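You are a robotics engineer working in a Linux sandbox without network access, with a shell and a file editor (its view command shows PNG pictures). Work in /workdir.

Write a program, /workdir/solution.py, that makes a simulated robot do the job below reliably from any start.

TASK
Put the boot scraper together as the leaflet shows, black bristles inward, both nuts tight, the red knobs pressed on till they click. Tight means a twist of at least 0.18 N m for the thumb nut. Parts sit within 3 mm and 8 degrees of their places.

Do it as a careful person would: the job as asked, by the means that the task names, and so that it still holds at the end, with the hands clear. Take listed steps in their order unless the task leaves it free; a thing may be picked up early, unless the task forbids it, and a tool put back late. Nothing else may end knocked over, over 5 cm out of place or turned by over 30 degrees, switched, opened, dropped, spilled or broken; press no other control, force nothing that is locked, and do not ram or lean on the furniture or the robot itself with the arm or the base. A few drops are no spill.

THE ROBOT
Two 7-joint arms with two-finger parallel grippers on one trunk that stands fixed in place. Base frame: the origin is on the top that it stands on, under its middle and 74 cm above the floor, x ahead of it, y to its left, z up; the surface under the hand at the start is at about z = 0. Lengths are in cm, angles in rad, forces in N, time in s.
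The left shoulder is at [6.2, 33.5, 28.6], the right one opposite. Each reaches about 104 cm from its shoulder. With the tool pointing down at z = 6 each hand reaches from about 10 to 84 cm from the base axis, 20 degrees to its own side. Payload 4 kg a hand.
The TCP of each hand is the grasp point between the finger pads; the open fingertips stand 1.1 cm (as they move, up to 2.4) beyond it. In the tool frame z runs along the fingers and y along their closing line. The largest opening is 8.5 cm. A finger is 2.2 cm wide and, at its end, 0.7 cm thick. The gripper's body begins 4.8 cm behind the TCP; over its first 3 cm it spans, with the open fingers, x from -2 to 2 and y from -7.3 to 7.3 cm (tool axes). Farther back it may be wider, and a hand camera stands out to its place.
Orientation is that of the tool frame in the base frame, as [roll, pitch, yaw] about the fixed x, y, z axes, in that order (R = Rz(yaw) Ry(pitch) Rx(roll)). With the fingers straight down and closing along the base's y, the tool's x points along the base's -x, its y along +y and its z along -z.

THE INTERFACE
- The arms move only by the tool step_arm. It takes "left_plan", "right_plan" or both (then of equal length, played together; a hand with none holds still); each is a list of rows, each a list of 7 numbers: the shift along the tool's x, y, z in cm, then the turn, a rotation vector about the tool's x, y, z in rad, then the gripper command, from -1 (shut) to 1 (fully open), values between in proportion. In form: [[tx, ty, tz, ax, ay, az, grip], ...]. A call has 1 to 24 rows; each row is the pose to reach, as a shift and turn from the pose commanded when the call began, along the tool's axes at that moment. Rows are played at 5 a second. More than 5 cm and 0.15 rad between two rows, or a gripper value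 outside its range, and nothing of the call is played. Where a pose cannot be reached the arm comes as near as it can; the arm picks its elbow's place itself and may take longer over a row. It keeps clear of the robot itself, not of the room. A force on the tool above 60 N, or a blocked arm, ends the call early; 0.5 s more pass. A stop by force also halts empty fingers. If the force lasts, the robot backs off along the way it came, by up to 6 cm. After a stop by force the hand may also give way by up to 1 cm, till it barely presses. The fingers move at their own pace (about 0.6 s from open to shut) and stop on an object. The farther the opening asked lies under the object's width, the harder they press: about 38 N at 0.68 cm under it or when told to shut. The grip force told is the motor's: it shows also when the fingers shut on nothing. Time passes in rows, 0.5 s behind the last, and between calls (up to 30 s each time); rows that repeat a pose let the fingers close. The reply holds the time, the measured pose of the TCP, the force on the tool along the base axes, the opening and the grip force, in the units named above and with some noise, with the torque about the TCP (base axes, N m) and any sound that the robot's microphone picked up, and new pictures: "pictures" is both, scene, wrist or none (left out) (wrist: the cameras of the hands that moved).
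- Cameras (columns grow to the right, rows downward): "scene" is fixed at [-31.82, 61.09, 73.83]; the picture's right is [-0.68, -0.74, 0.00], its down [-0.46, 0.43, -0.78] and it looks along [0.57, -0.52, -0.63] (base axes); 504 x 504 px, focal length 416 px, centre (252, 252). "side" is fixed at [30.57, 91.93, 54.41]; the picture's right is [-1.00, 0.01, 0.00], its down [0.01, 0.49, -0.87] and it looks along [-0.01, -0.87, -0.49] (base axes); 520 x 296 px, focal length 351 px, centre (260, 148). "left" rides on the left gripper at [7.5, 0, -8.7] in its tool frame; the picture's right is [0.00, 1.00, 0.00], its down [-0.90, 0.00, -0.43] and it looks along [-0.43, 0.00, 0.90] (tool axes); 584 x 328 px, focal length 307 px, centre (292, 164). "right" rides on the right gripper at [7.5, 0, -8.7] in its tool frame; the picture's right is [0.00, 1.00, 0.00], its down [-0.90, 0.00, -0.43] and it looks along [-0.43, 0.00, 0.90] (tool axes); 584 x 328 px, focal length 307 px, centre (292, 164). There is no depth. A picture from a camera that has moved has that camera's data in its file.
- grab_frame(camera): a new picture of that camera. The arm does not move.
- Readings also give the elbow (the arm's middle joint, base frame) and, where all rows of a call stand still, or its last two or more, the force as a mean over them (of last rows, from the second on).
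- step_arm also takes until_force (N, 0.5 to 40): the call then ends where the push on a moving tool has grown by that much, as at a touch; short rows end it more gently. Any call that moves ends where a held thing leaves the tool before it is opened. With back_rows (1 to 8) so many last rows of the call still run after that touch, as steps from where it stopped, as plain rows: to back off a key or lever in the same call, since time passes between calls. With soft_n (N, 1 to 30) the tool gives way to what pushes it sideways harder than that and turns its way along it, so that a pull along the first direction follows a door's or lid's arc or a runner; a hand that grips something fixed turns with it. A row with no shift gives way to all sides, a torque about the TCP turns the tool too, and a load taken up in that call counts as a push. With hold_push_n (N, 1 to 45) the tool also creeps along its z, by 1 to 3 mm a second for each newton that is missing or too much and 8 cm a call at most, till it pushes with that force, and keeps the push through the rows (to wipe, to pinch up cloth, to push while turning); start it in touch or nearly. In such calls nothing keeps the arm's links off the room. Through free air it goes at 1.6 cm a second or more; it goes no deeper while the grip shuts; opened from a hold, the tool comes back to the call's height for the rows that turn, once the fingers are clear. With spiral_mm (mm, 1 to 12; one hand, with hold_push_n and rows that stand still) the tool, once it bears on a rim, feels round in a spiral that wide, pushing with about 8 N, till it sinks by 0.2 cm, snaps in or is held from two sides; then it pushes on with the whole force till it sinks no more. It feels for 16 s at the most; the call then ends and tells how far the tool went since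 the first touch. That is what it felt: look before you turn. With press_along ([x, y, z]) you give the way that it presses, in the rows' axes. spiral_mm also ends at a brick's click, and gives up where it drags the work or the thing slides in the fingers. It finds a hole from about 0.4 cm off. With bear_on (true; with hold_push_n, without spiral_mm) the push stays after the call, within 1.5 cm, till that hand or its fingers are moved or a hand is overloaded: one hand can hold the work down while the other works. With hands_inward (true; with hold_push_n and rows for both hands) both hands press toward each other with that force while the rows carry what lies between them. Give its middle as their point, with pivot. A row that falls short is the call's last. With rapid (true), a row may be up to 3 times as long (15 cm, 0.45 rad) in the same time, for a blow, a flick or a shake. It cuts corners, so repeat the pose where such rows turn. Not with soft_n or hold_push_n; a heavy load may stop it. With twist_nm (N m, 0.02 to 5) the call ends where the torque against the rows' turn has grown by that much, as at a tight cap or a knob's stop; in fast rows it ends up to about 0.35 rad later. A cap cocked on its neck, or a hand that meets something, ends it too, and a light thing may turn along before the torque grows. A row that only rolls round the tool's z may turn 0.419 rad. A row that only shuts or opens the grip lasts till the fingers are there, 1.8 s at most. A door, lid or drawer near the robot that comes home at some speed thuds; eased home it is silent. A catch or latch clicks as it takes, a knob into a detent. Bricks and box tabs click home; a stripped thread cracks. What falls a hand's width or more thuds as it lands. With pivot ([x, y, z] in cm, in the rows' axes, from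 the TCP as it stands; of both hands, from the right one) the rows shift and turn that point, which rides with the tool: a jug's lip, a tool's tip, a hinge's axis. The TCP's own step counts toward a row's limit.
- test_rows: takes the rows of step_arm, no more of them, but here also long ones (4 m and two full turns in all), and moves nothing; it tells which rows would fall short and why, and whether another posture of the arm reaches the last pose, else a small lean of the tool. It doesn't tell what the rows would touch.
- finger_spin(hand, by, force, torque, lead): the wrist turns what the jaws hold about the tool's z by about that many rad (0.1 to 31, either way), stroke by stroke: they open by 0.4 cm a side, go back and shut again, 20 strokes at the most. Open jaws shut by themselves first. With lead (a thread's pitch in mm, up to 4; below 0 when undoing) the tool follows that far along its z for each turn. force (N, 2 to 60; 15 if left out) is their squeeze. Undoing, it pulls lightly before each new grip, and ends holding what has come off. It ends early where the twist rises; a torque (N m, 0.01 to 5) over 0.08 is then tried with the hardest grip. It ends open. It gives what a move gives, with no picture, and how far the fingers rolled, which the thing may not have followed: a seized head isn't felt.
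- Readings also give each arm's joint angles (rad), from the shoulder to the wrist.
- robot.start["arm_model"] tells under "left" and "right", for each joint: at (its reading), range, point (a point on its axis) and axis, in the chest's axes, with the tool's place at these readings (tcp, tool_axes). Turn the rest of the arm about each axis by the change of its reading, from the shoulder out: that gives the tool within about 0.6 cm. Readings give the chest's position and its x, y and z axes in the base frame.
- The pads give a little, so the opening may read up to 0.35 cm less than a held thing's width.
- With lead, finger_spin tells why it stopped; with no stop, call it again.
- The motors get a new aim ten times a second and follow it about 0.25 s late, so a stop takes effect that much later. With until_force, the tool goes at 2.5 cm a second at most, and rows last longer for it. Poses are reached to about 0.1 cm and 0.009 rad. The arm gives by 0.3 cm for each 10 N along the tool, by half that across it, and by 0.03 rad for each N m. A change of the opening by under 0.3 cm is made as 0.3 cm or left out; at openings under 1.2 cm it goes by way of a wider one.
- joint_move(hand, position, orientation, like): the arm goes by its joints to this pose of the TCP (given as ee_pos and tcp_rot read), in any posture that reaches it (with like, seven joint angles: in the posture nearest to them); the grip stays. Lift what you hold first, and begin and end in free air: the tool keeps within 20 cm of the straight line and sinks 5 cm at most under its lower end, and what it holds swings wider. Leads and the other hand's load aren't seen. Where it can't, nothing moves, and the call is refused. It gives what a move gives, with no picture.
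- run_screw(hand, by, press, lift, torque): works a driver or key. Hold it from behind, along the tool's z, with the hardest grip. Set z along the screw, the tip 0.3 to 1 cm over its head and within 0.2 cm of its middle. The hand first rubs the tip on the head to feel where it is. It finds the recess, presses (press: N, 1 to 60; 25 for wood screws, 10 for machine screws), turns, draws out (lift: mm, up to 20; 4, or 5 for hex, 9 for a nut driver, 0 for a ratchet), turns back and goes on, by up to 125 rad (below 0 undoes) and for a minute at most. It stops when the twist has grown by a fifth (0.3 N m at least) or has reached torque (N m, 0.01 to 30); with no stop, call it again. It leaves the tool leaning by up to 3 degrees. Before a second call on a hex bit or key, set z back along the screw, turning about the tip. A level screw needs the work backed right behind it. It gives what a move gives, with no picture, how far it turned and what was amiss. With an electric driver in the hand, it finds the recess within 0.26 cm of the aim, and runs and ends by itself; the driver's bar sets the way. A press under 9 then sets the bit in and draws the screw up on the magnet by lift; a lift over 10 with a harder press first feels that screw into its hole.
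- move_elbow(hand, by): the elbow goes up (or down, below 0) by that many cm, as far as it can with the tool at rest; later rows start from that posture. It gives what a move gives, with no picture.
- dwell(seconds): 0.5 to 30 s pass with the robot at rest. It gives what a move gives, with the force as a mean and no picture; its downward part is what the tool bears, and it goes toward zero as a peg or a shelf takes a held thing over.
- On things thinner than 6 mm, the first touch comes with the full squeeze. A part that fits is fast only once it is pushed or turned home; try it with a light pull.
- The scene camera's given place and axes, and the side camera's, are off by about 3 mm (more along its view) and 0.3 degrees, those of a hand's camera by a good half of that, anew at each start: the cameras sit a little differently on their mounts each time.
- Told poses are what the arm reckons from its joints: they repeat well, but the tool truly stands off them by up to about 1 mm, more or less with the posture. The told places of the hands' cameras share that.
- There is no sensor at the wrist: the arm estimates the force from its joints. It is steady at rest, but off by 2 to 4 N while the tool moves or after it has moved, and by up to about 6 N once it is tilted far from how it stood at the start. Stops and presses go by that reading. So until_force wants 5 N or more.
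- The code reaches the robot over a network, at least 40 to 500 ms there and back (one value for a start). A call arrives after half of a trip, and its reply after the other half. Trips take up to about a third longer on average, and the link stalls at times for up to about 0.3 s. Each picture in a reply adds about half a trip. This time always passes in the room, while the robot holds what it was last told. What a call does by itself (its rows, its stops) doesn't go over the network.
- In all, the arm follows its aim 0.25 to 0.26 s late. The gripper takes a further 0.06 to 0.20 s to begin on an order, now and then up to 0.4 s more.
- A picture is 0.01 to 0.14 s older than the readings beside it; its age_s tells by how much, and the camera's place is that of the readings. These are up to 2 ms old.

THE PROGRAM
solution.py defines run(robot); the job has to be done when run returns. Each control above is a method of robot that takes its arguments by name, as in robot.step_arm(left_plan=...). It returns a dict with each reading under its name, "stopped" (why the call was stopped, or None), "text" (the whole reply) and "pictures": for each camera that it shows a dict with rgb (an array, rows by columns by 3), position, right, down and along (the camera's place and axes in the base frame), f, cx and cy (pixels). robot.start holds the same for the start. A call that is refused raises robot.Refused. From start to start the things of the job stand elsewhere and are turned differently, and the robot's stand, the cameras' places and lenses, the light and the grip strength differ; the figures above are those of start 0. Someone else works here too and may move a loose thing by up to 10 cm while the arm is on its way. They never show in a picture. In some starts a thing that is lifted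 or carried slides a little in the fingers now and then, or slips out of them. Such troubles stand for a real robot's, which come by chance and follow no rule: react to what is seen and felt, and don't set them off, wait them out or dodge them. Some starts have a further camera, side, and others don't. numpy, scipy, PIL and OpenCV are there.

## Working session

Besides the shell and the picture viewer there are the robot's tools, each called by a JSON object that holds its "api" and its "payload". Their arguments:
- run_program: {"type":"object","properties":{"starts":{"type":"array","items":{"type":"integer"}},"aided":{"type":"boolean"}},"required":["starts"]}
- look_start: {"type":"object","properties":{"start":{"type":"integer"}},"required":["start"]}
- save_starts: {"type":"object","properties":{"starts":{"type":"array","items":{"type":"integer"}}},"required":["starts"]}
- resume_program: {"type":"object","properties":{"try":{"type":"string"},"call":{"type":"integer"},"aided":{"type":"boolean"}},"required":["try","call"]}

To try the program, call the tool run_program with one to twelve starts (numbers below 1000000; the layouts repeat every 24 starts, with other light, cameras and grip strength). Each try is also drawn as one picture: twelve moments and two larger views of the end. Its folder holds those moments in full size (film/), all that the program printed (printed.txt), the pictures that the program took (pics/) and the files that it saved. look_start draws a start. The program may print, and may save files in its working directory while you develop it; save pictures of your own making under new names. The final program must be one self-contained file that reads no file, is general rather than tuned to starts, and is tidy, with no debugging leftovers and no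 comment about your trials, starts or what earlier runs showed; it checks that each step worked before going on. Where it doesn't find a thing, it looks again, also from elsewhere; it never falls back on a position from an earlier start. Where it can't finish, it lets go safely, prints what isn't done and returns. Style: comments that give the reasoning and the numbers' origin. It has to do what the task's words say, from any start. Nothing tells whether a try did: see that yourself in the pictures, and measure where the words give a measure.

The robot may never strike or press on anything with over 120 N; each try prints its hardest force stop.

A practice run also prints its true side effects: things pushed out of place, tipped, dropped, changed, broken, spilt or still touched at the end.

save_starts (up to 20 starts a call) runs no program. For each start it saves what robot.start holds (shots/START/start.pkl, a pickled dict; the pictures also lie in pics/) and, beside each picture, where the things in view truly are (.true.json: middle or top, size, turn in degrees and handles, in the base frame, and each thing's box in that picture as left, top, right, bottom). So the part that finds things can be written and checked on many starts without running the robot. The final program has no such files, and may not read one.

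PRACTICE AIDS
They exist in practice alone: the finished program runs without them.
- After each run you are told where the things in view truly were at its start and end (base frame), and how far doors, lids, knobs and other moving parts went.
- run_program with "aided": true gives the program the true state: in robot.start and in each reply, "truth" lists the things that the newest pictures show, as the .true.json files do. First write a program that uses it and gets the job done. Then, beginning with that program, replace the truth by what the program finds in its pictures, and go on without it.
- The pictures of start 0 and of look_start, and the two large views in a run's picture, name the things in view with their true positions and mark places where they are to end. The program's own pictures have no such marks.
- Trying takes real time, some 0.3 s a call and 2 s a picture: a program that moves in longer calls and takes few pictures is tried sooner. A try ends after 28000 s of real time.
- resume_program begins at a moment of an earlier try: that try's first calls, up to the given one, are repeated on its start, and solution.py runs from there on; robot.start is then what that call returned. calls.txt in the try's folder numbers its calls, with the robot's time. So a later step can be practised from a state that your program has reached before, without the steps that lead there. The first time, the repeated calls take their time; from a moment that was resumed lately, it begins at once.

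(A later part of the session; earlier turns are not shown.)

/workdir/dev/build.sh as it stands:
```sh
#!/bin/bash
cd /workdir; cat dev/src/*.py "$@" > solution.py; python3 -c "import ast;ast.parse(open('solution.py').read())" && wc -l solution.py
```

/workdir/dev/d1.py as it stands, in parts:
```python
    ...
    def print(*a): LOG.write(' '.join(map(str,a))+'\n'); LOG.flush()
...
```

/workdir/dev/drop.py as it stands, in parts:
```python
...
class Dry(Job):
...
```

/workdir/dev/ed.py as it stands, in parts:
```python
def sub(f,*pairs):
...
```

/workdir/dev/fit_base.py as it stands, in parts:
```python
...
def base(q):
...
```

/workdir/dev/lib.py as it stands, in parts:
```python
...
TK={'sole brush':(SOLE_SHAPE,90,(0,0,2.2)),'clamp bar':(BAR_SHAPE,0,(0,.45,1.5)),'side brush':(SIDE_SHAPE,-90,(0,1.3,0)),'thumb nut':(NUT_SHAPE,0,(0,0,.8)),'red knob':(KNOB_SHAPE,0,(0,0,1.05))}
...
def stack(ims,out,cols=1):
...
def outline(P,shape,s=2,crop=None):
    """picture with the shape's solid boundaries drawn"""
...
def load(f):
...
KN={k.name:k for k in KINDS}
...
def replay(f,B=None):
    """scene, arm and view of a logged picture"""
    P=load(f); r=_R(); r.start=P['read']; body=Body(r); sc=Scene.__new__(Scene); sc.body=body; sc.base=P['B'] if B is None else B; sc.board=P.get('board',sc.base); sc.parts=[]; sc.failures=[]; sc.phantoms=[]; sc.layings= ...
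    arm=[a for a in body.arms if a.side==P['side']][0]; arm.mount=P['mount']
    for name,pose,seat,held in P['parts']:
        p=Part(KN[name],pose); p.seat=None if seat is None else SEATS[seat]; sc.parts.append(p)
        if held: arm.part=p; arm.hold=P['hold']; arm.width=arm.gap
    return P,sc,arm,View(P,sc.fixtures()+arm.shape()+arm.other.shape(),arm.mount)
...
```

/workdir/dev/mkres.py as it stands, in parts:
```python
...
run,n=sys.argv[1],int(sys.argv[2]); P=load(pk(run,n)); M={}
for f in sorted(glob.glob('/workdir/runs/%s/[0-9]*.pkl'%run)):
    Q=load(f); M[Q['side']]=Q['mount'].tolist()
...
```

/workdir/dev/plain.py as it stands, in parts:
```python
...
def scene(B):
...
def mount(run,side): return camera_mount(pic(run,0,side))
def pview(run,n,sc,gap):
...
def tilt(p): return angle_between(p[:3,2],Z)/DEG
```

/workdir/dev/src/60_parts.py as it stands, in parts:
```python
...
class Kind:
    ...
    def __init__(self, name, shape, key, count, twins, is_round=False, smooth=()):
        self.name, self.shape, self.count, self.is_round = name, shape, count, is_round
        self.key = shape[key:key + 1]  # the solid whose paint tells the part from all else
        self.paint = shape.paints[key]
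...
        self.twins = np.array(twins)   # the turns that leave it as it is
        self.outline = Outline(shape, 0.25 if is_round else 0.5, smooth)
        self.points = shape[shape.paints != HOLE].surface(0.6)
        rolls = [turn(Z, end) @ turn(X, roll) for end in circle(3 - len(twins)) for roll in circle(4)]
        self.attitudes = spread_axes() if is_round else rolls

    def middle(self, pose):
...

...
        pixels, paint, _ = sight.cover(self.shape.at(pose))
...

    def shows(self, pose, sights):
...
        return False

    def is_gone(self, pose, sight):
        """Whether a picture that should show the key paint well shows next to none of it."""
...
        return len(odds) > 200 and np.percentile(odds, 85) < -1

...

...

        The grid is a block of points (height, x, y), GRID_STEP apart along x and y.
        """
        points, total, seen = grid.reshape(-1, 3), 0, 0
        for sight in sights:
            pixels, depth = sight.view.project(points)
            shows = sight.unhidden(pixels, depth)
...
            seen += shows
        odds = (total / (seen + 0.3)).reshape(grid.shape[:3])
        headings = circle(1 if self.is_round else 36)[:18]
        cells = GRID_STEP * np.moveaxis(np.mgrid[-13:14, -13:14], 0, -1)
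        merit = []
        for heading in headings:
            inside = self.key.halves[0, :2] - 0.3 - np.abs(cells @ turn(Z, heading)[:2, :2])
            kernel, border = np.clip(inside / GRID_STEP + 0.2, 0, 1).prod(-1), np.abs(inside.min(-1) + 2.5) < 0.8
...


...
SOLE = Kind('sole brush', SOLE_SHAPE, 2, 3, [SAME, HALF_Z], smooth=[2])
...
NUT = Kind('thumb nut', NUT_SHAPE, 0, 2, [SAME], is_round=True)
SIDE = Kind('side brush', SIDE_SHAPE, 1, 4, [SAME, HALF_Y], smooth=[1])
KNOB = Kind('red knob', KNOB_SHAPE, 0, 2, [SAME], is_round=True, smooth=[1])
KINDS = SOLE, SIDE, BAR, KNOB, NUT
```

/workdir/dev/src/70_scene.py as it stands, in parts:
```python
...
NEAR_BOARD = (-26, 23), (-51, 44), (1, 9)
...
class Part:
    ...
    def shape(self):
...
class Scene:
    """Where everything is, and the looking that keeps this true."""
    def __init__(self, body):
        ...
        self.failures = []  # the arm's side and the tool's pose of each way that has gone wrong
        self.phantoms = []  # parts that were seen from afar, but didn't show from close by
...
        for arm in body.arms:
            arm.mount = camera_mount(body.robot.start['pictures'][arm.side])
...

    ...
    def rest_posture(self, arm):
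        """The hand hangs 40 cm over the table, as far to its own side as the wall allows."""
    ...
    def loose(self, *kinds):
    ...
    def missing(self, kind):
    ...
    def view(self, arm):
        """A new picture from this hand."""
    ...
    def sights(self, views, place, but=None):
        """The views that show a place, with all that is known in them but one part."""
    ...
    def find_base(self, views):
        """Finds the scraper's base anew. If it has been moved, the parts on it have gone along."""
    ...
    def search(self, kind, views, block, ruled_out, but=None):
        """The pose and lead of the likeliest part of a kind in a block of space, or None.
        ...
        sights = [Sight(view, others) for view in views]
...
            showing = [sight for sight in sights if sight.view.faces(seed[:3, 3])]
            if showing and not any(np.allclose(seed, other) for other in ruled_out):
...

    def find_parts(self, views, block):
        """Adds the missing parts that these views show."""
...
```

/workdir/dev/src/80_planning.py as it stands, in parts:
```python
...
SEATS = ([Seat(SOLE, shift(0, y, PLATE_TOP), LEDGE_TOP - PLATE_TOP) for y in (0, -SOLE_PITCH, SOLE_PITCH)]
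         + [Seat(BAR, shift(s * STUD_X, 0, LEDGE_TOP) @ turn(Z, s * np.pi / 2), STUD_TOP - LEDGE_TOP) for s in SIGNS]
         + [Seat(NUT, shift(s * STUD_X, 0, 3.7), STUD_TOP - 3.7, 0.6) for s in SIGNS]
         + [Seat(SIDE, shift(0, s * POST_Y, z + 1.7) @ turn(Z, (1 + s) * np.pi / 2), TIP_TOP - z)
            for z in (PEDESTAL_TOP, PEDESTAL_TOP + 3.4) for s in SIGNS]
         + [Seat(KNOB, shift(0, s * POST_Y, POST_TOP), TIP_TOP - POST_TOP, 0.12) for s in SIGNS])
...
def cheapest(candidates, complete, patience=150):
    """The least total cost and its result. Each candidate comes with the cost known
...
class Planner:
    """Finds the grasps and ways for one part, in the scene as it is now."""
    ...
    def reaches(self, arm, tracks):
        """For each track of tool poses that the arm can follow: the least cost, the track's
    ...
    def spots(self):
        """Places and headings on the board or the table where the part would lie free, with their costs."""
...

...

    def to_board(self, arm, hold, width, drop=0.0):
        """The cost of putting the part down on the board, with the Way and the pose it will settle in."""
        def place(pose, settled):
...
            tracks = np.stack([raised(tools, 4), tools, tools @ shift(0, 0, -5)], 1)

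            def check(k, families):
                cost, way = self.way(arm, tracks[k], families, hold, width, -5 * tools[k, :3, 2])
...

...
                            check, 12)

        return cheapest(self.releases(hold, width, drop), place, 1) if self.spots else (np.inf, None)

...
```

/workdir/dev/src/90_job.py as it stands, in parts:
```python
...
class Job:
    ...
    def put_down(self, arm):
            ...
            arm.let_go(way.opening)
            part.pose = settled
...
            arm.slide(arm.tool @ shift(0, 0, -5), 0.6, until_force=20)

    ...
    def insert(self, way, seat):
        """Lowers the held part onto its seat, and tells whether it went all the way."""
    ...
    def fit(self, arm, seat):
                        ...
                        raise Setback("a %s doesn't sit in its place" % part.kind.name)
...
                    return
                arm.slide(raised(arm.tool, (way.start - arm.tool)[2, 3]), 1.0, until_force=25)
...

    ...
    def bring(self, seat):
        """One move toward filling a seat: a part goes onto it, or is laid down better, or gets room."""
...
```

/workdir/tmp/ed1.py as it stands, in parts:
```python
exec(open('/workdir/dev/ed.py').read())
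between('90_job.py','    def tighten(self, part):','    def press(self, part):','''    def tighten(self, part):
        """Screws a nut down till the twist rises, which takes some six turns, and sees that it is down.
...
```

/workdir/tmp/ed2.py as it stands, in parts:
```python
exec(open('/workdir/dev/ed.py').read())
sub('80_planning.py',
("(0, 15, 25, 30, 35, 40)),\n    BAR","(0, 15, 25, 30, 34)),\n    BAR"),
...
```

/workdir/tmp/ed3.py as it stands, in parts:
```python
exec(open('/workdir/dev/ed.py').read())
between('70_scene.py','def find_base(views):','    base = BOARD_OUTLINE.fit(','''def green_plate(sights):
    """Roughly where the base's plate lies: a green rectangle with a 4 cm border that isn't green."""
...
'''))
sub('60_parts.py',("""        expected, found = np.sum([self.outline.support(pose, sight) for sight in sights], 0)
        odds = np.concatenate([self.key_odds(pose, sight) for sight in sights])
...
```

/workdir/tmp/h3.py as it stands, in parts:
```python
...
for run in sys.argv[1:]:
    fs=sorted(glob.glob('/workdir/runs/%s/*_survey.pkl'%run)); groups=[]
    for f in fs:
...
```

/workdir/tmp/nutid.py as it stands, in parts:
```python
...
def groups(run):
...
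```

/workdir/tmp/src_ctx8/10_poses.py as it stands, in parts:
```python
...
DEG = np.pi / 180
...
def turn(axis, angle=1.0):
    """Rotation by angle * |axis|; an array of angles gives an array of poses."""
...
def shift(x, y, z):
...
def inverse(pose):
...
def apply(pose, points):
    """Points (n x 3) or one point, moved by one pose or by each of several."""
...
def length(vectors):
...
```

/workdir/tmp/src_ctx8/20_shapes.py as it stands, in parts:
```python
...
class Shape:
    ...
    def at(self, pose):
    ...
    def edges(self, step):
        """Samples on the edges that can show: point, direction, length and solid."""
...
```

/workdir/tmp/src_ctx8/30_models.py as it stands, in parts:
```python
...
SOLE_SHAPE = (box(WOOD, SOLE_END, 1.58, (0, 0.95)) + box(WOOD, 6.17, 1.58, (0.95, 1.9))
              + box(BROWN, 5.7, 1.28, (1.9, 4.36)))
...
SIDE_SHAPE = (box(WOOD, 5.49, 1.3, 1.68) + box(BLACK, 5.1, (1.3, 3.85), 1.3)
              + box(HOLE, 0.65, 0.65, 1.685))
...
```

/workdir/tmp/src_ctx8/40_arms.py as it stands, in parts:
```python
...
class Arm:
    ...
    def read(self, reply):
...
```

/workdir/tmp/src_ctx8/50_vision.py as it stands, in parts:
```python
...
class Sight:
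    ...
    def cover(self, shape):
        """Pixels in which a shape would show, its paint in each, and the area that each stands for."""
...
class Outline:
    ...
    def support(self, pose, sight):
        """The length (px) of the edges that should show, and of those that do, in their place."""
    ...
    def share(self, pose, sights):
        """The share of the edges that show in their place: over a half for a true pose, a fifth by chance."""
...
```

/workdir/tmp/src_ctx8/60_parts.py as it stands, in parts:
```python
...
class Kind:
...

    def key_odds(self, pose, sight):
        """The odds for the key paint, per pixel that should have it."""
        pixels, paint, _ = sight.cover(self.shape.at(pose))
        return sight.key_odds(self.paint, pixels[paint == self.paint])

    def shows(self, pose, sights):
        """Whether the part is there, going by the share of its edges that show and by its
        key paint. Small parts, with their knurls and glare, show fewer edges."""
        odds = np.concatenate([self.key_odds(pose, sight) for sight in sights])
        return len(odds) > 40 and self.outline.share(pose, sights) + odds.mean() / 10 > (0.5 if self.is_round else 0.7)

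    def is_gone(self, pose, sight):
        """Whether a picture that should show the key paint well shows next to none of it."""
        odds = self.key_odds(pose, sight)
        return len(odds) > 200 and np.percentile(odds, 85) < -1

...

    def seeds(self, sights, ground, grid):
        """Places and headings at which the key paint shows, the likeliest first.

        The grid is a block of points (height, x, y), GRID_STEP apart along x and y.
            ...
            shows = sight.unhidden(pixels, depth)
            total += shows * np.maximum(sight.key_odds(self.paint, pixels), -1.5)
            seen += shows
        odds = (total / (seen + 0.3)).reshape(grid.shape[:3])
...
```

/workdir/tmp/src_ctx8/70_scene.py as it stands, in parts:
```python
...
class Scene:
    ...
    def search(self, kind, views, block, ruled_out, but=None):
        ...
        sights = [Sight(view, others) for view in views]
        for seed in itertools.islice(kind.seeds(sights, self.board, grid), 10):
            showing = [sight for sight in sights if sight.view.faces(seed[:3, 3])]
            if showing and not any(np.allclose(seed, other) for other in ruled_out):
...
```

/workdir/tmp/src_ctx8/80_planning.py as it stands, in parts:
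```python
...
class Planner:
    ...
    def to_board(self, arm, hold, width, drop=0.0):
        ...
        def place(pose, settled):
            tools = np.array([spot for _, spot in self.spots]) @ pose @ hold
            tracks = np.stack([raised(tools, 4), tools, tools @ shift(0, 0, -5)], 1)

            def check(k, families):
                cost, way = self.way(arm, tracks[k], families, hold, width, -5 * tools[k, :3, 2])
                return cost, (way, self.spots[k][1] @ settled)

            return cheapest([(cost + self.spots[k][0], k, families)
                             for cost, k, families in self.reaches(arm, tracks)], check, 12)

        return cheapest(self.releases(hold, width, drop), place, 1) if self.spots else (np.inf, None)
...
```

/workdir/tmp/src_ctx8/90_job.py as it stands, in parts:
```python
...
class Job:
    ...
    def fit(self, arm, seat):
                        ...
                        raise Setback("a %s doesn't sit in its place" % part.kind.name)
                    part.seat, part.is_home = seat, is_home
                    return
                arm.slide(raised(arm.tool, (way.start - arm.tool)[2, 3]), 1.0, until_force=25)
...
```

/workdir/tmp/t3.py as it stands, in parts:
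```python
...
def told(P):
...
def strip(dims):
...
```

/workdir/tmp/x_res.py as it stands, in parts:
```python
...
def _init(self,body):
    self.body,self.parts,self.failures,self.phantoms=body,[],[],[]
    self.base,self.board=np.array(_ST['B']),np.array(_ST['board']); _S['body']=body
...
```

View /workdir/tmp/sheet.png

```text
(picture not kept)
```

```bash
cd /workdir; export OMP_NUM_THREADS=1; rm -rf tmp/src_ctx8; cp -r dev/src tmp/src_ctx8; cat dev/ed.py; cat > tmp/e1.py <<'E'
exec(open('/workdir/dev/ed.py').read())
sub('60_parts.py',
("""        self.paint = shape.paints[key]
""","""        self.paint = shape.paints[key]
        # The paints to look for. A brush that lies on its bristles shows little but its wood.
        self.clues = [self.paint] + [WOOD] * (WOOD in shape.paints)
"""),
('''    def key_odds(self, pose, sight):
        """The odds for the key paint, per pixel that should have it."""
        pixels, paint, _ = sight.cover(self.shape.at(pose))
        return sight.key_odds(self.paint, pixels[paint == self.paint])
''','''    def key_odds(self, pose, sight, clue):
        """The odds for one of its paints, per pixel that should have it."""
        pixels, paint, _ = sight.cover(self.shape.at(pose))
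        return sight.key_odds(clue, pixels[paint == clue])
'''),
('''        """Whether the part is there, going by the share of its edges that show and by its
        key paint. Small parts, with their knurls and glare, show fewer edges."""
        odds = np.concatenate([self.key_odds(pose, sight) for sight in sights])
        return len(odds) > 40 and self.outline.share(pose, sights) + odds.mean() / 10 > (0.5 if self.is_round else 0.7)
''','''        """Whether the part is there, going by the share of its edges that show and by the first of
        its paints that is in view. Small parts, with their knurls and glare, show fewer edges."""
        for clue in self.clues:
            odds = np.concatenate([self.key_odds(pose, sight, clue) for sight in sights])
            if len(odds) > 40:
                return self.outline.share(pose, sights) + odds.mean() / 10 > (0.5 if self.is_round else 0.7)
        return False
'''),
("        odds = self.key_odds(pose, sight)\n","        odds = self.key_odds(pose, sight, self.paint)\n"),
('''    def seeds(self, sights, ground, grid):
        """Places and headings at which the key paint shows, the likeliest first.
''','''    def seeds(self, sights, ground, grid, clues):
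        """Places and headings at which these paints show, the likeliest first.
'''),
("            total += shows * np.maximum(sight.key_odds(self.paint, pixels), -1.5)\n",
 "            total += shows * np.max([sight.key_odds(clue, pixels) for clue in clues], 0, initial=-1.5)\n"))
sub('70_scene.py',
("        for seed in itertools.islice(kind.seeds(sights, self.board, grid), 10):\n",
 """        seeds = (seed for count in range(len(kind.clues))
                 for seed in itertools.islice(kind.seeds(sights, self.board, grid, kind.clues[:count + 1]), 10))
        for seed in seeds:
"""),
("""        self.phantoms = []  # parts that were seen from afar, but didn't show from close by
""","""        self.phantoms = []  # parts that were seen from afar, but didn't show from close by
        self.layings = []   # the poses in which parts were put down since the last one was seated
"""))
sub('80_planning.py',
('''    def to_board(self, arm, hold, width, drop=0.0):
''','''    def sameness(self, poses):
        """How much each pose is like an earlier laying, which led no further: up to 1 for its place
        and 1 for its turn. A part may be out of reach for the next grasp, or face the wrong way for it."""
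        earlier = (np.reshape(self.scene.layings, (-1, 1, 4, 4)) @ self.spins).reshape(-1, 1, 4, 4)
        places = np.maximum(1 - length((earlier - poses)[..., :3, 3]) / 20, 0)
        turns = (1 + np.sum(earlier[..., :3, :3] * poses[:, :3, :3], (-1, -2))) / 4
        return (places + turns).max(0, initial=0)

    def to_board(self, arm, hold, width, drop=0.0):
'''),
('''            tools = np.array([spot for _, spot in self.spots]) @ pose @ hold
            tracks =''','''            costs, spots = map(np.array, zip(*self.spots))
            costs, tools = costs + 8 * self.sameness(spots @ settled), spots @ pose @ hold
            tracks ='''),
("                return cost, (way, self.spots[k][1] @ settled)\n","                return cost, (way, spots[k] @ settled)\n"),
('''            return cheapest([(cost + self.spots[k][0], k, families)
                             for cost, k, families in self.reaches(arm, tracks)], check, 12)
''','''            return cheapest([(cost + costs[k], k, families) for cost, k, families in self.reaches(arm, tracks)],
                            check, 12)
'''))
sub('90_job.py',
("""            part.pose = settled
""","""            part.pose = settled
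            self.scene.layings.append(settled)
"""),
("                    part.seat, part.is_home = seat, is_home\n","                    part.seat, part.is_home, self.scene.layings = seat, is_home, []\n"))
E
python3 tmp/e1.py; awk 'length>120' dev/src/*.py; sed -i 's/sc.phantoms=\[\]/sc.phantoms=[]; sc.layings=[]/' dev/lib.py dev/plain.py; sed -i 's/self.body,self.parts,self.failures,self.phantoms=body,\[\],\[\],\[\]/self.body,self.parts,self.failures,self.phantoms,self.layings=body,[],[],[],[]/' dev/mkres.py; grep -n "layings" dev/*.py | cut -c1-120; cat dev/drop.py
```

```text
def sub(f,*pairs):
    p='/workdir/dev/src/'+f if '/' not in f else f; s=open(p).read()
    for a,b in pairs:
        assert s.count(a)==1,(f,s.count(a),a)
        s=s.replace(a,b)
    open(p,'w').write(s)
def between(f,a,b,new):
    """replace from the start of a up to (not including) b"""
    p='/workdir/dev/src/'+f if '/' not in f else f; s=open(p).read()
    assert s.count(a)==1,(f,s.count(a),a); i=s.index(a); j=s.index(b,i+len(a)) if b else len(s)
    open(p,'w').write(s[:i]+new+s[j:])
dev/lib.py:61:    P=load(f); r=_R(); r.start=P['read']; body=Body(r); sc=Scene.__new__(Scene); sc.body=body; sc.base=P['
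dev/mkres.py:13:    self.body,self.parts,self.failures,self.phantoms,self.layings=body,[],[],[],[]
dev/plain.py:8:    sc=Scene.__new__(Scene); sc.base=B; sc.board=B; sc.parts=[]; sc.failures=[]; sc.phantoms=[]; sc.layin
"""drop.py KIND N SEED: drops a part over the scraper in a small physics model of my own shapes, then plays the planner's logic"""
import sys; sys.path.insert(0,'/workdir/dev')
from lib import *
import mujoco,time
def geoms(shape,nut=False):
    s=''
    for pose,h,r,p in zip(*shape._fields()):
        if p==HOLE: continue
        q=Rotation.from_matrix(pose[:3,:3]).as_quat()[[3,0,1,2]]; pos=' '.join(map(str,pose[:3,3]/100)); q=' '.join(map(str,q))
        rho={BRASS:8500,STEEL:7800,WOOD:700,BROWN:300,BLACK:300}.get(p,1000)
        if nut and h[0]>1: s+='<geom type="mesh" mesh="head" density="8500"/>'
        else: s+='<geom type="%s" size="%s" pos="%s" quat="%s" density="%d"/>'%('cylinder' if r else 'box',' '.join(map(str,(h[[0,2]] if r else h)/100)),pos,q,rho)
    return s
HEAD=' '.join('%f %f %f'%(1.35*np.cos(a)/100,1.35*np.sin(a)/100,z/100) for a in circle(12) for z in (.58,1.6))
def drop(static,kind,pose,rng):
    m=mujoco.MjModel.from_xml_string('<mujoco><option timestep="0.001"/><default><geom friction="0.6 0.005 0.0005" condim="6" solref="0.004 0.6"/></default><asset><mesh name="head" vertex="%s"/></asset><worldbody><geom type="plane" size="2 2 1"/>%s<body><freejoint/>%s</body></worldbody></mujoco>'%(HEAD,geoms(static),geoms(kind.shape,kind is NUT)))
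    d=mujoco.MjData(m); d.qpos[:3]=pose[:3,3]/100; d.qpos[3:]=Rotation.from_matrix(pose[:3,:3]).as_quat()[[3,0,1,2]]; d.qvel[:2]=rng.normal(0,.08,2); d.qvel[3:]=rng.normal(0,2,3)
    for _ in range(2500): mujoco.mj_step(m,d)
    T=shift(*d.qpos[:3]*100); T[:3,:3]=Rotation.from_quat(d.qpos[[4,5,6,3]]).as_matrix(); return T
def scene(s):
    S=start(s); r=types.SimpleNamespace(start=S); body=Body(r); sc=Scene.__new__(Scene); sc.body=body; sc.base=sc.board=true_base(truths(s)); sc.parts=[]; sc.failures=[]; sc.phantoms=[]
    for arm in body.arms: arm.rest=arm.posture=sc.rest_posture(arm); arm.tool=forward(arm.side,arm.posture)[2]
    return sc
class Dry(Job):
    def move(self,part,seat=None):
        pl=Planner(self.scene,part); plan=pl.pick(seat) or (not seat and pl.pick(drop=1.0))
        if not plan: return False
        g,way=plan; part.seat=None
        if seat: part.pose=self.scene.base@seat.pose; part.seat=seat; self.notes.append('seat')
        else:
            pl=Planner(self.scene,part); part.pose=(pl.to_board(way.arm,g.pose,g.width)[1] or self.notes.append('drop') or pl.to_board(way.arm,g.pose,g.width,1.0)[1])[1]
            self.notes.append(('down' if part is self.part else 'other')+'%.0f'%(angle_between(part.pose[:3,2],Z)/DEG))
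        return True
    def shove(self,part):
        plan=Planner(self.scene,part).shove()
        if plan is None: return False
        part.pose=part.kind.rested(plan[1],self.scene.supports(part)); self.notes.append('shove'); return True
def case(kind,seed,where):
    rng=np.random.default_rng(seed); s=int(rng.integers(24)); sc=scene(s)
    k=int(rng.choice([i for i,seat in enumerate(SEATS) if seat.kind is kind]))
    for seat in SEATS[:k]:
        p=Part(seat.kind,sc.base@seat.pose); p.seat=seat; p.is_home=seat.kind in (NUT,KNOB); sc.parts.append(p)
    static=BOARD+LEAFLET+sc.things().at(inverse(sc.base))
    xy=rng.uniform(-1,1,2)*(11,15) if where=='plate' else rng.uniform((-22,-40),(12,40))
    while where!='plate' and np.all(np.abs(xy)<(11,15)): xy=rng.uniform((-22,-40),(12,40))
    pose=shift(*xy,rng.uniform(17,25) if where=='plate' else rng.uniform(6,20))@turn(Z,rng.uniform(0,7))@turn(X,rng.normal(0,.3))@turn(Y,rng.normal(0,.3))
    part=Part(kind,sc.base@drop(static,kind,pose,rng)); sc.parts.append(part); return s,k,sc,part
Scene.examine=lambda self,part:None
if __name__=='__main__':
  where=sys.argv[4]
  for name in sys.argv[1].split(','):
    kind=[k for k in KINDS if name in k.name][0]; ok=0
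    for seed in range(int(sys.argv[3]),int(sys.argv[3])+int(sys.argv[2])):
        s,k,sc,part=case(kind,seed,where); job=Dry(sc); job.part=part; job.notes=[]; t0=time.time()
        at=apply(inverse(sc.base),part.middle).round(1); R=(inverse(sc.base)@part.pose)
        for _ in range(7):
            free=[seat for seat in SEATS[:k+1] if not sc.part_on(seat)]
            if not free: break
            try: job.bring(free[0])
            except Setback as e: job.notes.append('STUCK'); break
        good=all(sc.part_on(seat) for seat in SEATS[:k+1]); ok+=good
        print('ok ' if good else 'BAD',name,seed,'lay',s,'seat',k,at,'tilt %.0f up %s'%(angle_between(R[:3,2],Z)/DEG,R[2,:3].round(1)),'yaw %.0f'%(np.arctan2(R[1,0],R[0,0])/DEG),*job.notes,'%.0fs'%(time.time()-t0),flush=True)
    print('==',name,where,ok,'of',sys.argv[2],flush=True)
```

```bash
cd /workdir; export OMP_NUM_THREADS=1; sed -i 's/sc.phantoms=\[\]$/sc.phantoms=[]; sc.layings=[]/; s/            self.notes.append((.down. if part/            self.scene.layings.append(part.pose); self.notes.append(('"'down'"' if part/' dev/drop.py; grep -n layings dev/drop.py | cut -c1-80
cat > tmp/r610b.py <<'E'
import sys,time; sys.path.insert(0,'/workdir/dev')
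from plain import *
run='032_start610'; gap={'left':8.5,'right':0}
sc=scene(shift(34,1,0))
far=[pview(run,n,sc,gap) for n in (46,48,51,55,57)]
sc.find_base(far); t=time.time()
sc.find_parts(far,NEAR_BOARD); print('%.0fs'%(time.time()-t))
for p in sc.parts: print(p.kind.name,p.middle.round(1),round(tilt(p.pose)))
part=min(sc.loose(SOLE),key=lambda p:length(p.middle-(34,-4,5)))
near=[pview(run,n,sc,gap) for n in (67,69,72,74,77)]
x,y,z=apply(inverse(sc.board),part.middle); reach=SOLE.outline.radius+4
block=(x-reach,x+reach),(y-reach,y+reach),(max(1,z-6),max(9,z+4))
for k in range(2,6):
    t=time.time(); f=sc.search(SOLE,near[:k],block,[],part); print(k,f and (SOLE.middle(f[0]),round(tilt(f[0])),round(f[1])),'%.1fs'%(time.time()-t))
for v in near+far[1:4]:
    s=sc.sights([v],part.middle,part); print(v.P['name'].strip(),SOLE.shows(f[0],s),'share %.2f'%SOLE.outline.share(f[0],s),[(len(o),round(float(o.mean()),1) if len(o) else 0) for o in (SOLE.key_odds(f[0],s[0],c) for c in SOLE.clues)],SOLE.is_gone(f[0],s[0]))
stack([outline(v.P,SOLE_SHAPE.at(v.told@inverse(v.pose)@f[0]),1.2) for v in near[:4]],'tmp/sheet.png',2)
import pickle; pickle.dump((sc.base,[(p.kind.name,p.pose if p is not part else f[0]) for p in sc.parts]),open('tmp/s610.pkl','wb'))
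E
python3 tmp/r610b.py
```

```text
21:    S=start(s); r=types.SimpleNamespace(start=S); body=Body(r); sc=Scene.__ne
32:            self.scene.layings.append(part.pose); self.notes.append(('down' i
52s
sole brush [28.7 25.3  3.4] 0
sole brush [19.9 36.   3.4] 0
sole brush [32.5 -4.3  4.9] 158
side brush [ 34.3 -32.1   2.9] 180
side brush [ 32.4 -21.    2.8] 180
side brush [ 46.4 -40.2   2.8] 180
side brush [ 51.5 -33.5   3.8] 93
clamp bar [40.  28.   3.4] 0
clamp bar [45.6 28.   3.4] 0
red knob [ 15.  -25.1   1. ] 2
red knob [ 24.5 -29.6   2.2] 2
thumb nut [ 22.3 -37.6   1.9] 3
thumb nut [ 12.5 -17.2   0.7] 2
2 (array([33.981, -4.399,  4.929]), 158, 811) 1.8s
3 (array([33.96 , -4.386,  4.912]), 158, 932) 2.5s
4 (array([33.951, -4.354,  4.886]), 159, 1276) 3.1s
5 (array([33.955, -4.354,  4.886]), 159, 1812) 3.6s
67 True share 0.89 [(527, 2.3), (2175, 3.0)] False
69 True share 0.72 [(0, 0), (1341, 2.9)] False
72 True share 0.89 [(133, 0.2), (1497, 3.0)] False
74 True share 0.84 [(0, 0), (1517, 2.8)] False
77 True share 0.90 [(442, 2.3), (1347, 3.0)] False
48 True share 0.84 [(217, -0.6), (2511, 2.5)] False
51 True share 0.83 [(0, 0), (1327, 3.0)] False
55 True share 0.81 [(699, 2.2), (2105, 2.9)] False
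```

View /workdir/tmp/sheet.png

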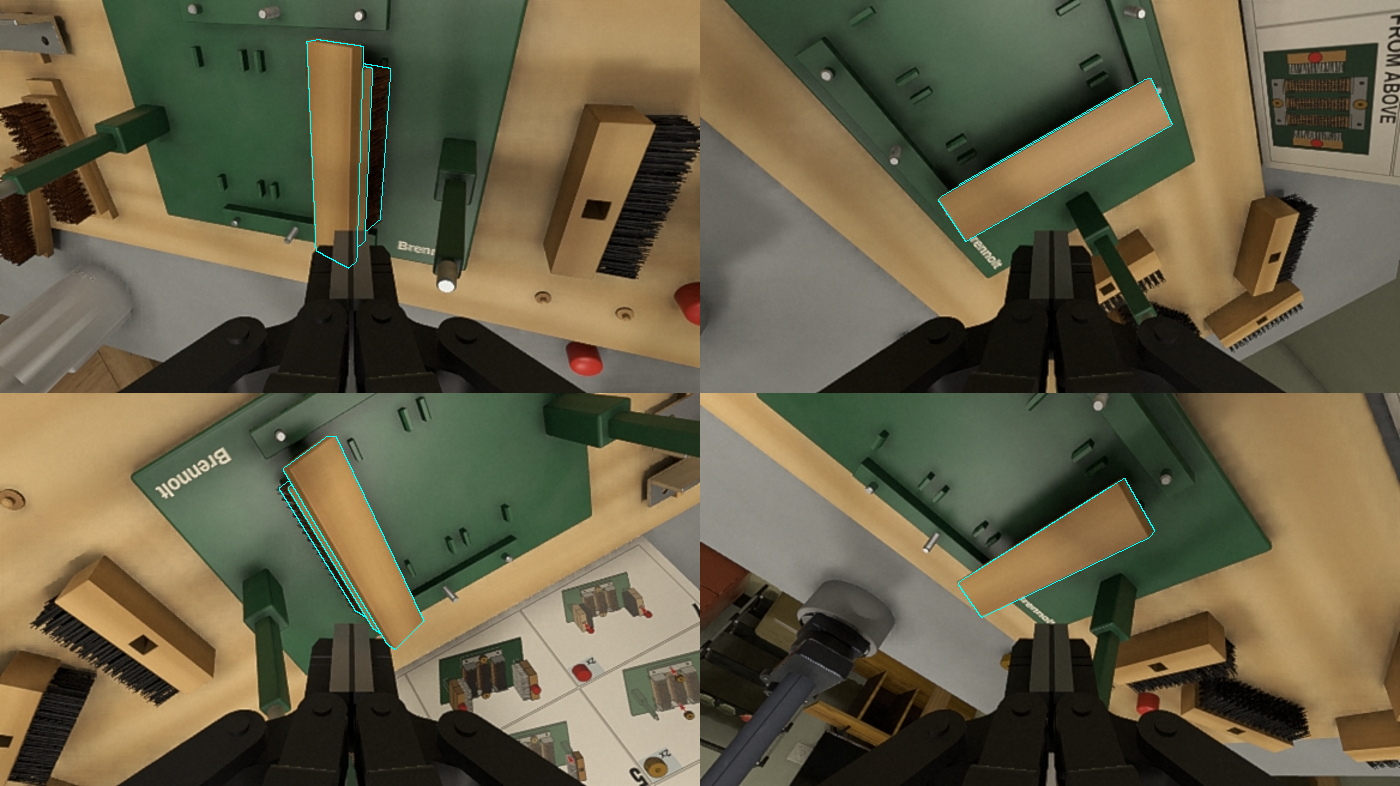

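```bash
cd /workdir; export OMP_NUM_THREADS=1; cat > tmp/r610c.py <<'E'
import sys,time; sys.path.insert(0,'/workdir/dev')
from plain import *
run='032_start610'; gap={'left':8.5,'right':0}
B,parts=pickle.load(open('tmp/s610.pkl','rb')); sc=scene(shift(34,1,0)); sc.base=B
sc.parts=[Part(KN[n],p) for n,p in parts]
far=[pview(run,n,sc,gap) for n in (46,48,51,55,57)]
for part in sc.loose(SIDE,SOLE):
    s=sc.sights(far,part.middle,part); k=part.kind
    print(k.name,part.middle.round(1),'share %.2f'%k.outline.share(part.pose,s),'expected %.0f'%sum(k.outline.support(part.pose,x)[0] for x in s),[(len(o),round(float(o.mean()),1) if len(o) else 0) for o in (np.concatenate([k.key_odds(part.pose,x,c) for x in s]) for c in k.clues)])
bad=sc.loose(SIDE)[-1]; sc.parts.remove(bad); SIDE.clues=SIDE.clues[:1]
f=sc.search(SIDE,far,NEAR_BOARD,[]); print('strict',f and SIDE.middle(f[0]))
stack([outline(v.P,SIDE_SHAPE.at(v.told@inverse(v.pose)@bad.pose),1.2) for v in far[3:]],'tmp/sheet.png',2)
E
python3 tmp/r610c.py
```

```text
sole brush [28.7 25.3  3.4] share 0.79 expected 2112 [(5034, 1.7), (2491, 0.8)]
sole brush [19.9 36.   3.4] share 0.77 expected 961 [(1468, 2.1), (1449, 1.7)]
sole brush [34.  -4.4  4.9] share 0.83 expected 2061 [(2295, 1.7), (8730, 2.7)]
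side brush [ 34.3 -32.1   2.9] share 0.92 expected 1374 [(2550, 2.2), (3106, 0.1)]
side brush [ 32.4 -21.    2.8] share 0.84 expected 1900 [(4948, 1.8), (7871, 0.9)]
side brush [ 46.4 -40.2   2.8] share 0.90 expected 543 [(1769, 2.0), (2616, 0.3)]Traceback (most recent call last):
  File "/workdir/tmp/r610c.py", line 9, in <module>
    print(k.name,part.middle.round(1),'share %.2f'%k.outline.share(part.pose,s),'expected %.0f'%sum(k.outline.support(part.pose,x)[0] for x in s),[(len(o),round(float(o.mean()),1) if len(o) else 0) for o in (np.concatenate([k.key_odds(part.pose,x,c) for x in s]) for c in k.clues)])
                                                   ~~~~~~~~~~~~~~~^^^^^^^^^^^^^
  File "/workdir/dev/src/50_vision.py", line 292, in share
    expected, found = np.sum([self.support(pose, sight) for sight in sights], 0)
    ^^^^^^^^^^^^^^^
TypeError: cannot unpack non-iterable numpy.float64 object
```

View /workdir/tmp/sheet.png

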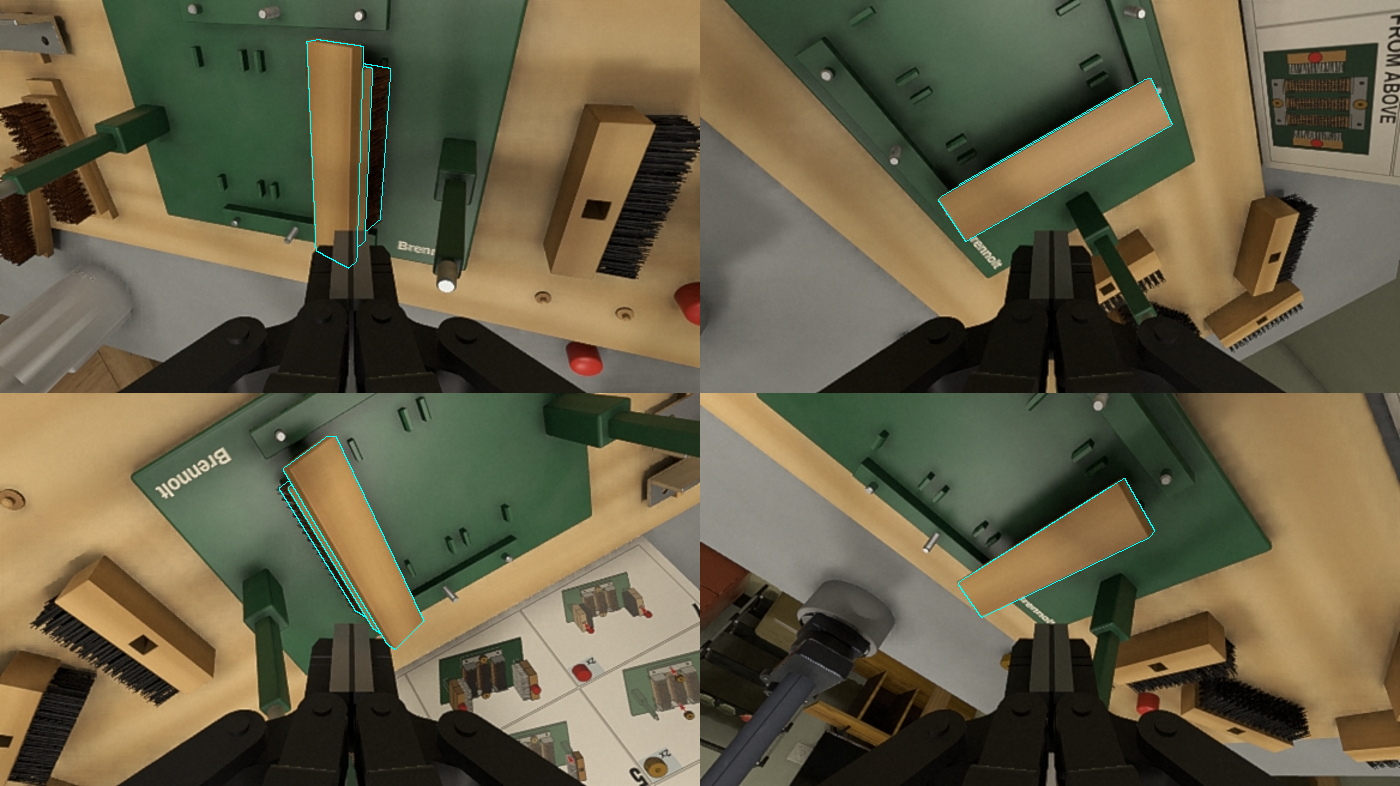

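```bash
cd /workdir; export OMP_NUM_THREADS=1; cat > tmp/e2.py <<'E'
exec(open('/workdir/dev/ed.py').read())
sub('60_parts.py',
('''        """Whether the part is there, going by the share of its edges that show and by the first of
        its paints that is in view. Small parts, with their knurls and glare, show fewer edges."""
        for clue in self.clues:
            odds = np.concatenate([self.key_odds(pose, sight, clue) for sight in sights])
            if len(odds) > 40:
''','''        """Whether the part is there, going by the share of its edges that show and by its key paint.
        Small parts, with their knurls and glare, show fewer edges. Where the key paint is hidden, wood
        has to do; all brushes have it, so it takes half of the 1300 px that a brush shows from afar."""
        for clue, enough in zip(self.clues, (40, 650)):
            odds = np.concatenate([self.key_odds(pose, sight, clue) for sight in sights])
            if len(odds) > enough:
'''))
E
python3 tmp/e2.py; python3 tmp/r610b.py | head -16
cat > tmp/surv.py <<'E'
import sys,time; sys.path.insert(0,'/workdir/dev')
from lib import *
for run in sys.argv[1:]:
    F=sorted(glob.glob('/workdir/runs/%s/[0-9]*.pkl'%run)); groups=[]; prev=False
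    for f in F:
        s=f.endswith('survey.pkl')
        if s and not prev: groups.append([])
        if s: groups[-1].append(f)
        prev=s
    for g in [g for g in groups if len(g)>5][:2]:   # surveys whose first round missed something
        R=[replay(f) for f in g[:5]]; views=[r[3] for r in R]; sc=R[-1][1]; T={}
        for f in g:
            for t in load(f)['truth'] or []: T[(t['name'],tuple(t['centre']))]=t
        sc.parts=[p for p in sc.parts if p.seat]; sc.find_base(views); t0=time.time(); sc.find_parts(views,NEAR_BOARD); out=[]
        for p in sc.loose(SOLE,SIDE):
            e=min([length(apply(p.pose,TK[p.kind.name][2])-t['centre']) for t in T.values() if t['name']==p.kind.name]+[99])
            if e>0.7: out.append('%s %s err %.1f'%(p.kind.name,p.middle.round(1),e))
        print(run,g[0].split('/')[-1],len(g),'missing',[sc.missing(k) for k in KINDS],out,'%.0fs'%(time.time()-t0),flush=True)
E
(timeout 500 python3 tmp/surv.py 029_start490 029_start492 029_start493 029_start494 029_start495 029_start496 > tmp/a.txt 2>&1 & timeout 500 python3 tmp/surv.py 029_start497 029_start498 029_start499 029_start500 029_start501 029_start502 > tmp/b.txt 2>&1; wait); cat tmp/a.txt tmp/b.txt
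```

```text
52s
sole brush [28.7 25.3  3.4] 0
sole brush [19.9 36.   3.4] 0
sole brush [32.5 -4.3  4.9] 158
side brush [ 34.3 -32.1   2.9] 180
side brush [ 32.4 -21.    2.8] 180
side brush [ 46.4 -40.2   2.8] 180
clamp bar [40.  28.   3.4] 0
clamp bar [45.6 28.   3.4] 0
red knob [ 15.  -25.1   1. ] 2
red knob [ 24.5 -29.6   2.2] 2
thumb nut [ 22.3 -37.6   1.9] 3
thumb nut [ 12.5 -17.2   0.7] 2
2 (array([33.981, -4.399,  4.929]), 158, 811) 1.8s
3 (array([33.96 , -4.386,  4.912]), 158, 932) 2.4s
4 (array([33.951, -4.354,  4.886]), 159, 1276) 2.9s
029_start495 001_survey.pkl 8 missing [0, 0, 0, 0, 1] [] 13s
029_start495 083_survey.pkl 8 missing [0, 1, 0, 0, 0] ['side brush [ 43.2 -12.7   2.8] err 99.0', 'side brush [ 30.2 -12.4   2.8] err 99.0', 'side brush [ 31.3 -31.8   2.8] err 99.0'] 45s
029_start496 001_survey.pkl 8 missing [0, 0, 0, 0, 1] [] 14s
029_start498 001_survey.pkl 8 missing [0, 0, 0, 0, 0] [] 13s
029_start500 090_survey.pkl 8 missing [0, 1, 0, 0, 0] [] 46s
029_start500 103_survey.pkl 8 missing [0, 0, 0, 1, 0] [] 7s
029_start502 017_survey.pkl 8 missing [1, 0, 0, 0, 0] [] 27s
```

```bash
cd /workdir; export OMP_NUM_THREADS=1; cat > tmp/loop601.py <<'E'
import sys; sys.path.insert(0,'/workdir/dev')
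from drop import *
import os
if os.environ.get('OLD'): Planner.sameness=lambda self,poses:np.zeros(len(poses))
for kind,k in ((NUT,6),(KNOB,11)):
  for lay in (1,7,11):
    for heading in (0,90,180,270):
        sc=scene(lay)
        for seat in SEATS[:k]:
            p=Part(seat.kind,sc.base@seat.pose); p.seat=seat; p.is_home=seat.kind in (NUT,KNOB); sc.parts.append(p)
        part=Part(kind,sc.base@shift(-9,24,2.5)@turn(Z,heading*DEG)@turn(Y,np.pi/2)@shift(0,0,-1)); sc.parts.append(part)
        job=Dry(sc); job.part=part; job.notes=[]
        for _ in range(6):
            if part.seat: break
            try: job.bring(SEATS[k])
            except Setback as e: job.notes.append('STUCK'); break
        print(kind.name,lay,heading,*job.notes,flush=True)
E
(OLD=1 timeout 550 python3 tmp/loop601.py > tmp/a.txt 2>&1 & timeout 550 python3 tmp/loop601.py > tmp/b.txt 2>&1; wait); paste tmp/a.txt tmp/b.txt | column -t -s$'\t'
```

```text
bash: column: command not found
```

```bash
cd /workdir; paste -d'|' tmp/a.txt tmp/b.txt
```

```text
thumb nut 1 0 down0 seat|thumb nut 1 0 down0 seat
thumb nut 1 90 down90 down0 seat|thumb nut 1 90 down90 down0 seat
thumb nut 1 180 down0 seat|thumb nut 1 180 down0 seat
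thumb nut 1 270 down0 seat|thumb nut 1 270 down0 seat
thumb nut 7 0 down0 seat|thumb nut 7 0 down0 seat
thumb nut 7 90 down0 seat|thumb nut 7 90 down0 seat
thumb nut 7 180 down0 seat|thumb nut 7 180 down0 seat
thumb nut 7 270 down0 seat|thumb nut 7 270 down0 seat
thumb nut 11 0 down0 seat|thumb nut 11 0 down0 seat
thumb nut 11 90 down0 seat|thumb nut 11 90 down0 seat
thumb nut 11 180 down0 seat|thumb nut 11 180 down0 seat
thumb nut 11 270 down0 seat|thumb nut 11 270 down0 seat
red knob 1 0 down0 seat|red knob 1 0 down0 seat
red knob 1 90 down0 seat|red knob 1 90 down0 seat
red knob 1 180 down0 seat|red knob 1 180 down0 seat
red knob 1 270 down0 seat|red knob 1 270 down0 seat
red knob 7 0 down0 seat|red knob 7 0 down0 seat
red knob 7 90 down0 seat|red knob 7 90 down0 seat
red knob 7 180 down0 seat|red knob 7 180 down0 seat
red knob 7 270 down0 seat|red knob 7 270 down0 seat
red knob 11 0 down0 seat|red knob 11 0 down0 seat
red knob 11 90 down0 seat|red knob 11 90 down0 seat
red knob 11 180 down0 seat|red knob 11 180 down0 seat
red knob 11 270 down0 seat|red knob 11 270 down0 seat
```

```bash
cd /workdir; export OMP_NUM_THREADS=1; awk '$2>1054 && $2<1066' runs/032_start601/calls.txt; awk '$2>66 && $2<90' runs/032_start610/calls.txt; cat > dev/mkplain.py <<'E'
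"""mkplain.py RUN X Y YAW SEATS...: writes tmp/x_res.py, which starts the job with these seats filled"""
import sys; sys.path.insert(0,'/workdir/dev')
from plain import *
run=sys.argv[1]; x,y,yaw=map(float,sys.argv[2:5]); B=shift(x,y,0)@turn(Z,yaw*DEG); seats=list(map(int,sys.argv[5:]))
for k in seats: print(k,SEATS[k].kind.name,(B@SEATS[k].pose)[:3,3])
S=dict(B=B.tolist(),M={s:mount(run,s).tolist() for s in ('left','right')},seats=seats)
open('/workdir/tmp/x_res.py','w').write('''
_ST=%r
def _init(self,body):
    self.body,self.parts,self.failures,self.phantoms,self.layings=body,[],[],[],[]
    self.base=self.board=np.array(_ST['B']); _S['body']=body
    for arm in body.arms: arm.mount=np.array(_ST['M'][arm.side]); arm.rest=self.rest_posture(arm); arm.opening=arm.gap
    for k in _ST['seats']:
        p=Part(SEATS[k].kind,self.base@SEATS[k].pose); self.parts.append(p); p.seat=SEATS[k]; p.is_home=p.kind in (NUT,KNOB)
Scene.__init__=_init
'''%S)
E
python3 dev/mkplain.py 032_start601 51 -4 270 0 1 2 3 4 5 6
```

```text
488 1055.0 s joint_move
489 1055.5 s grab_frame
490 1057.3 s joint_move
491 1062.2 s joint_move
492 1062.7 s grab_frame
27 68.8 s step_arm
28 68.9 s grab_frame
29 70.8 s step_arm
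30 75.1 s joint_move
31 76.5 s joint_move
32 79.7 s joint_move
33 82.8 s joint_move
34 84.8 s joint_move
35 84.9 s grab_frame
36 86.5 s joint_move
37 86.7 s grab_frame
38 88.4 s joint_move
39 88.5 s grab_frame
0 sole brush [51.  -4.   2.4]
1 sole brush [46.  -4.   2.4]
2 sole brush [56.  -4.   2.4]
3 clamp bar [ 51.  -12.4   3.4]
4 clamp bar [51.   4.4  3.4]
5 thumb nut [ 51.  -12.4   3.7]
6 thumb nut [51.   4.4  3.7]
```

```bash
cd /workdir; export OMP_NUM_THREADS=1; python3 dev/mkplain.py 032_start610 34 1 0; dev/build.sh dev/log.py tmp/x_res.py
```

```text
2425 solution.py
```

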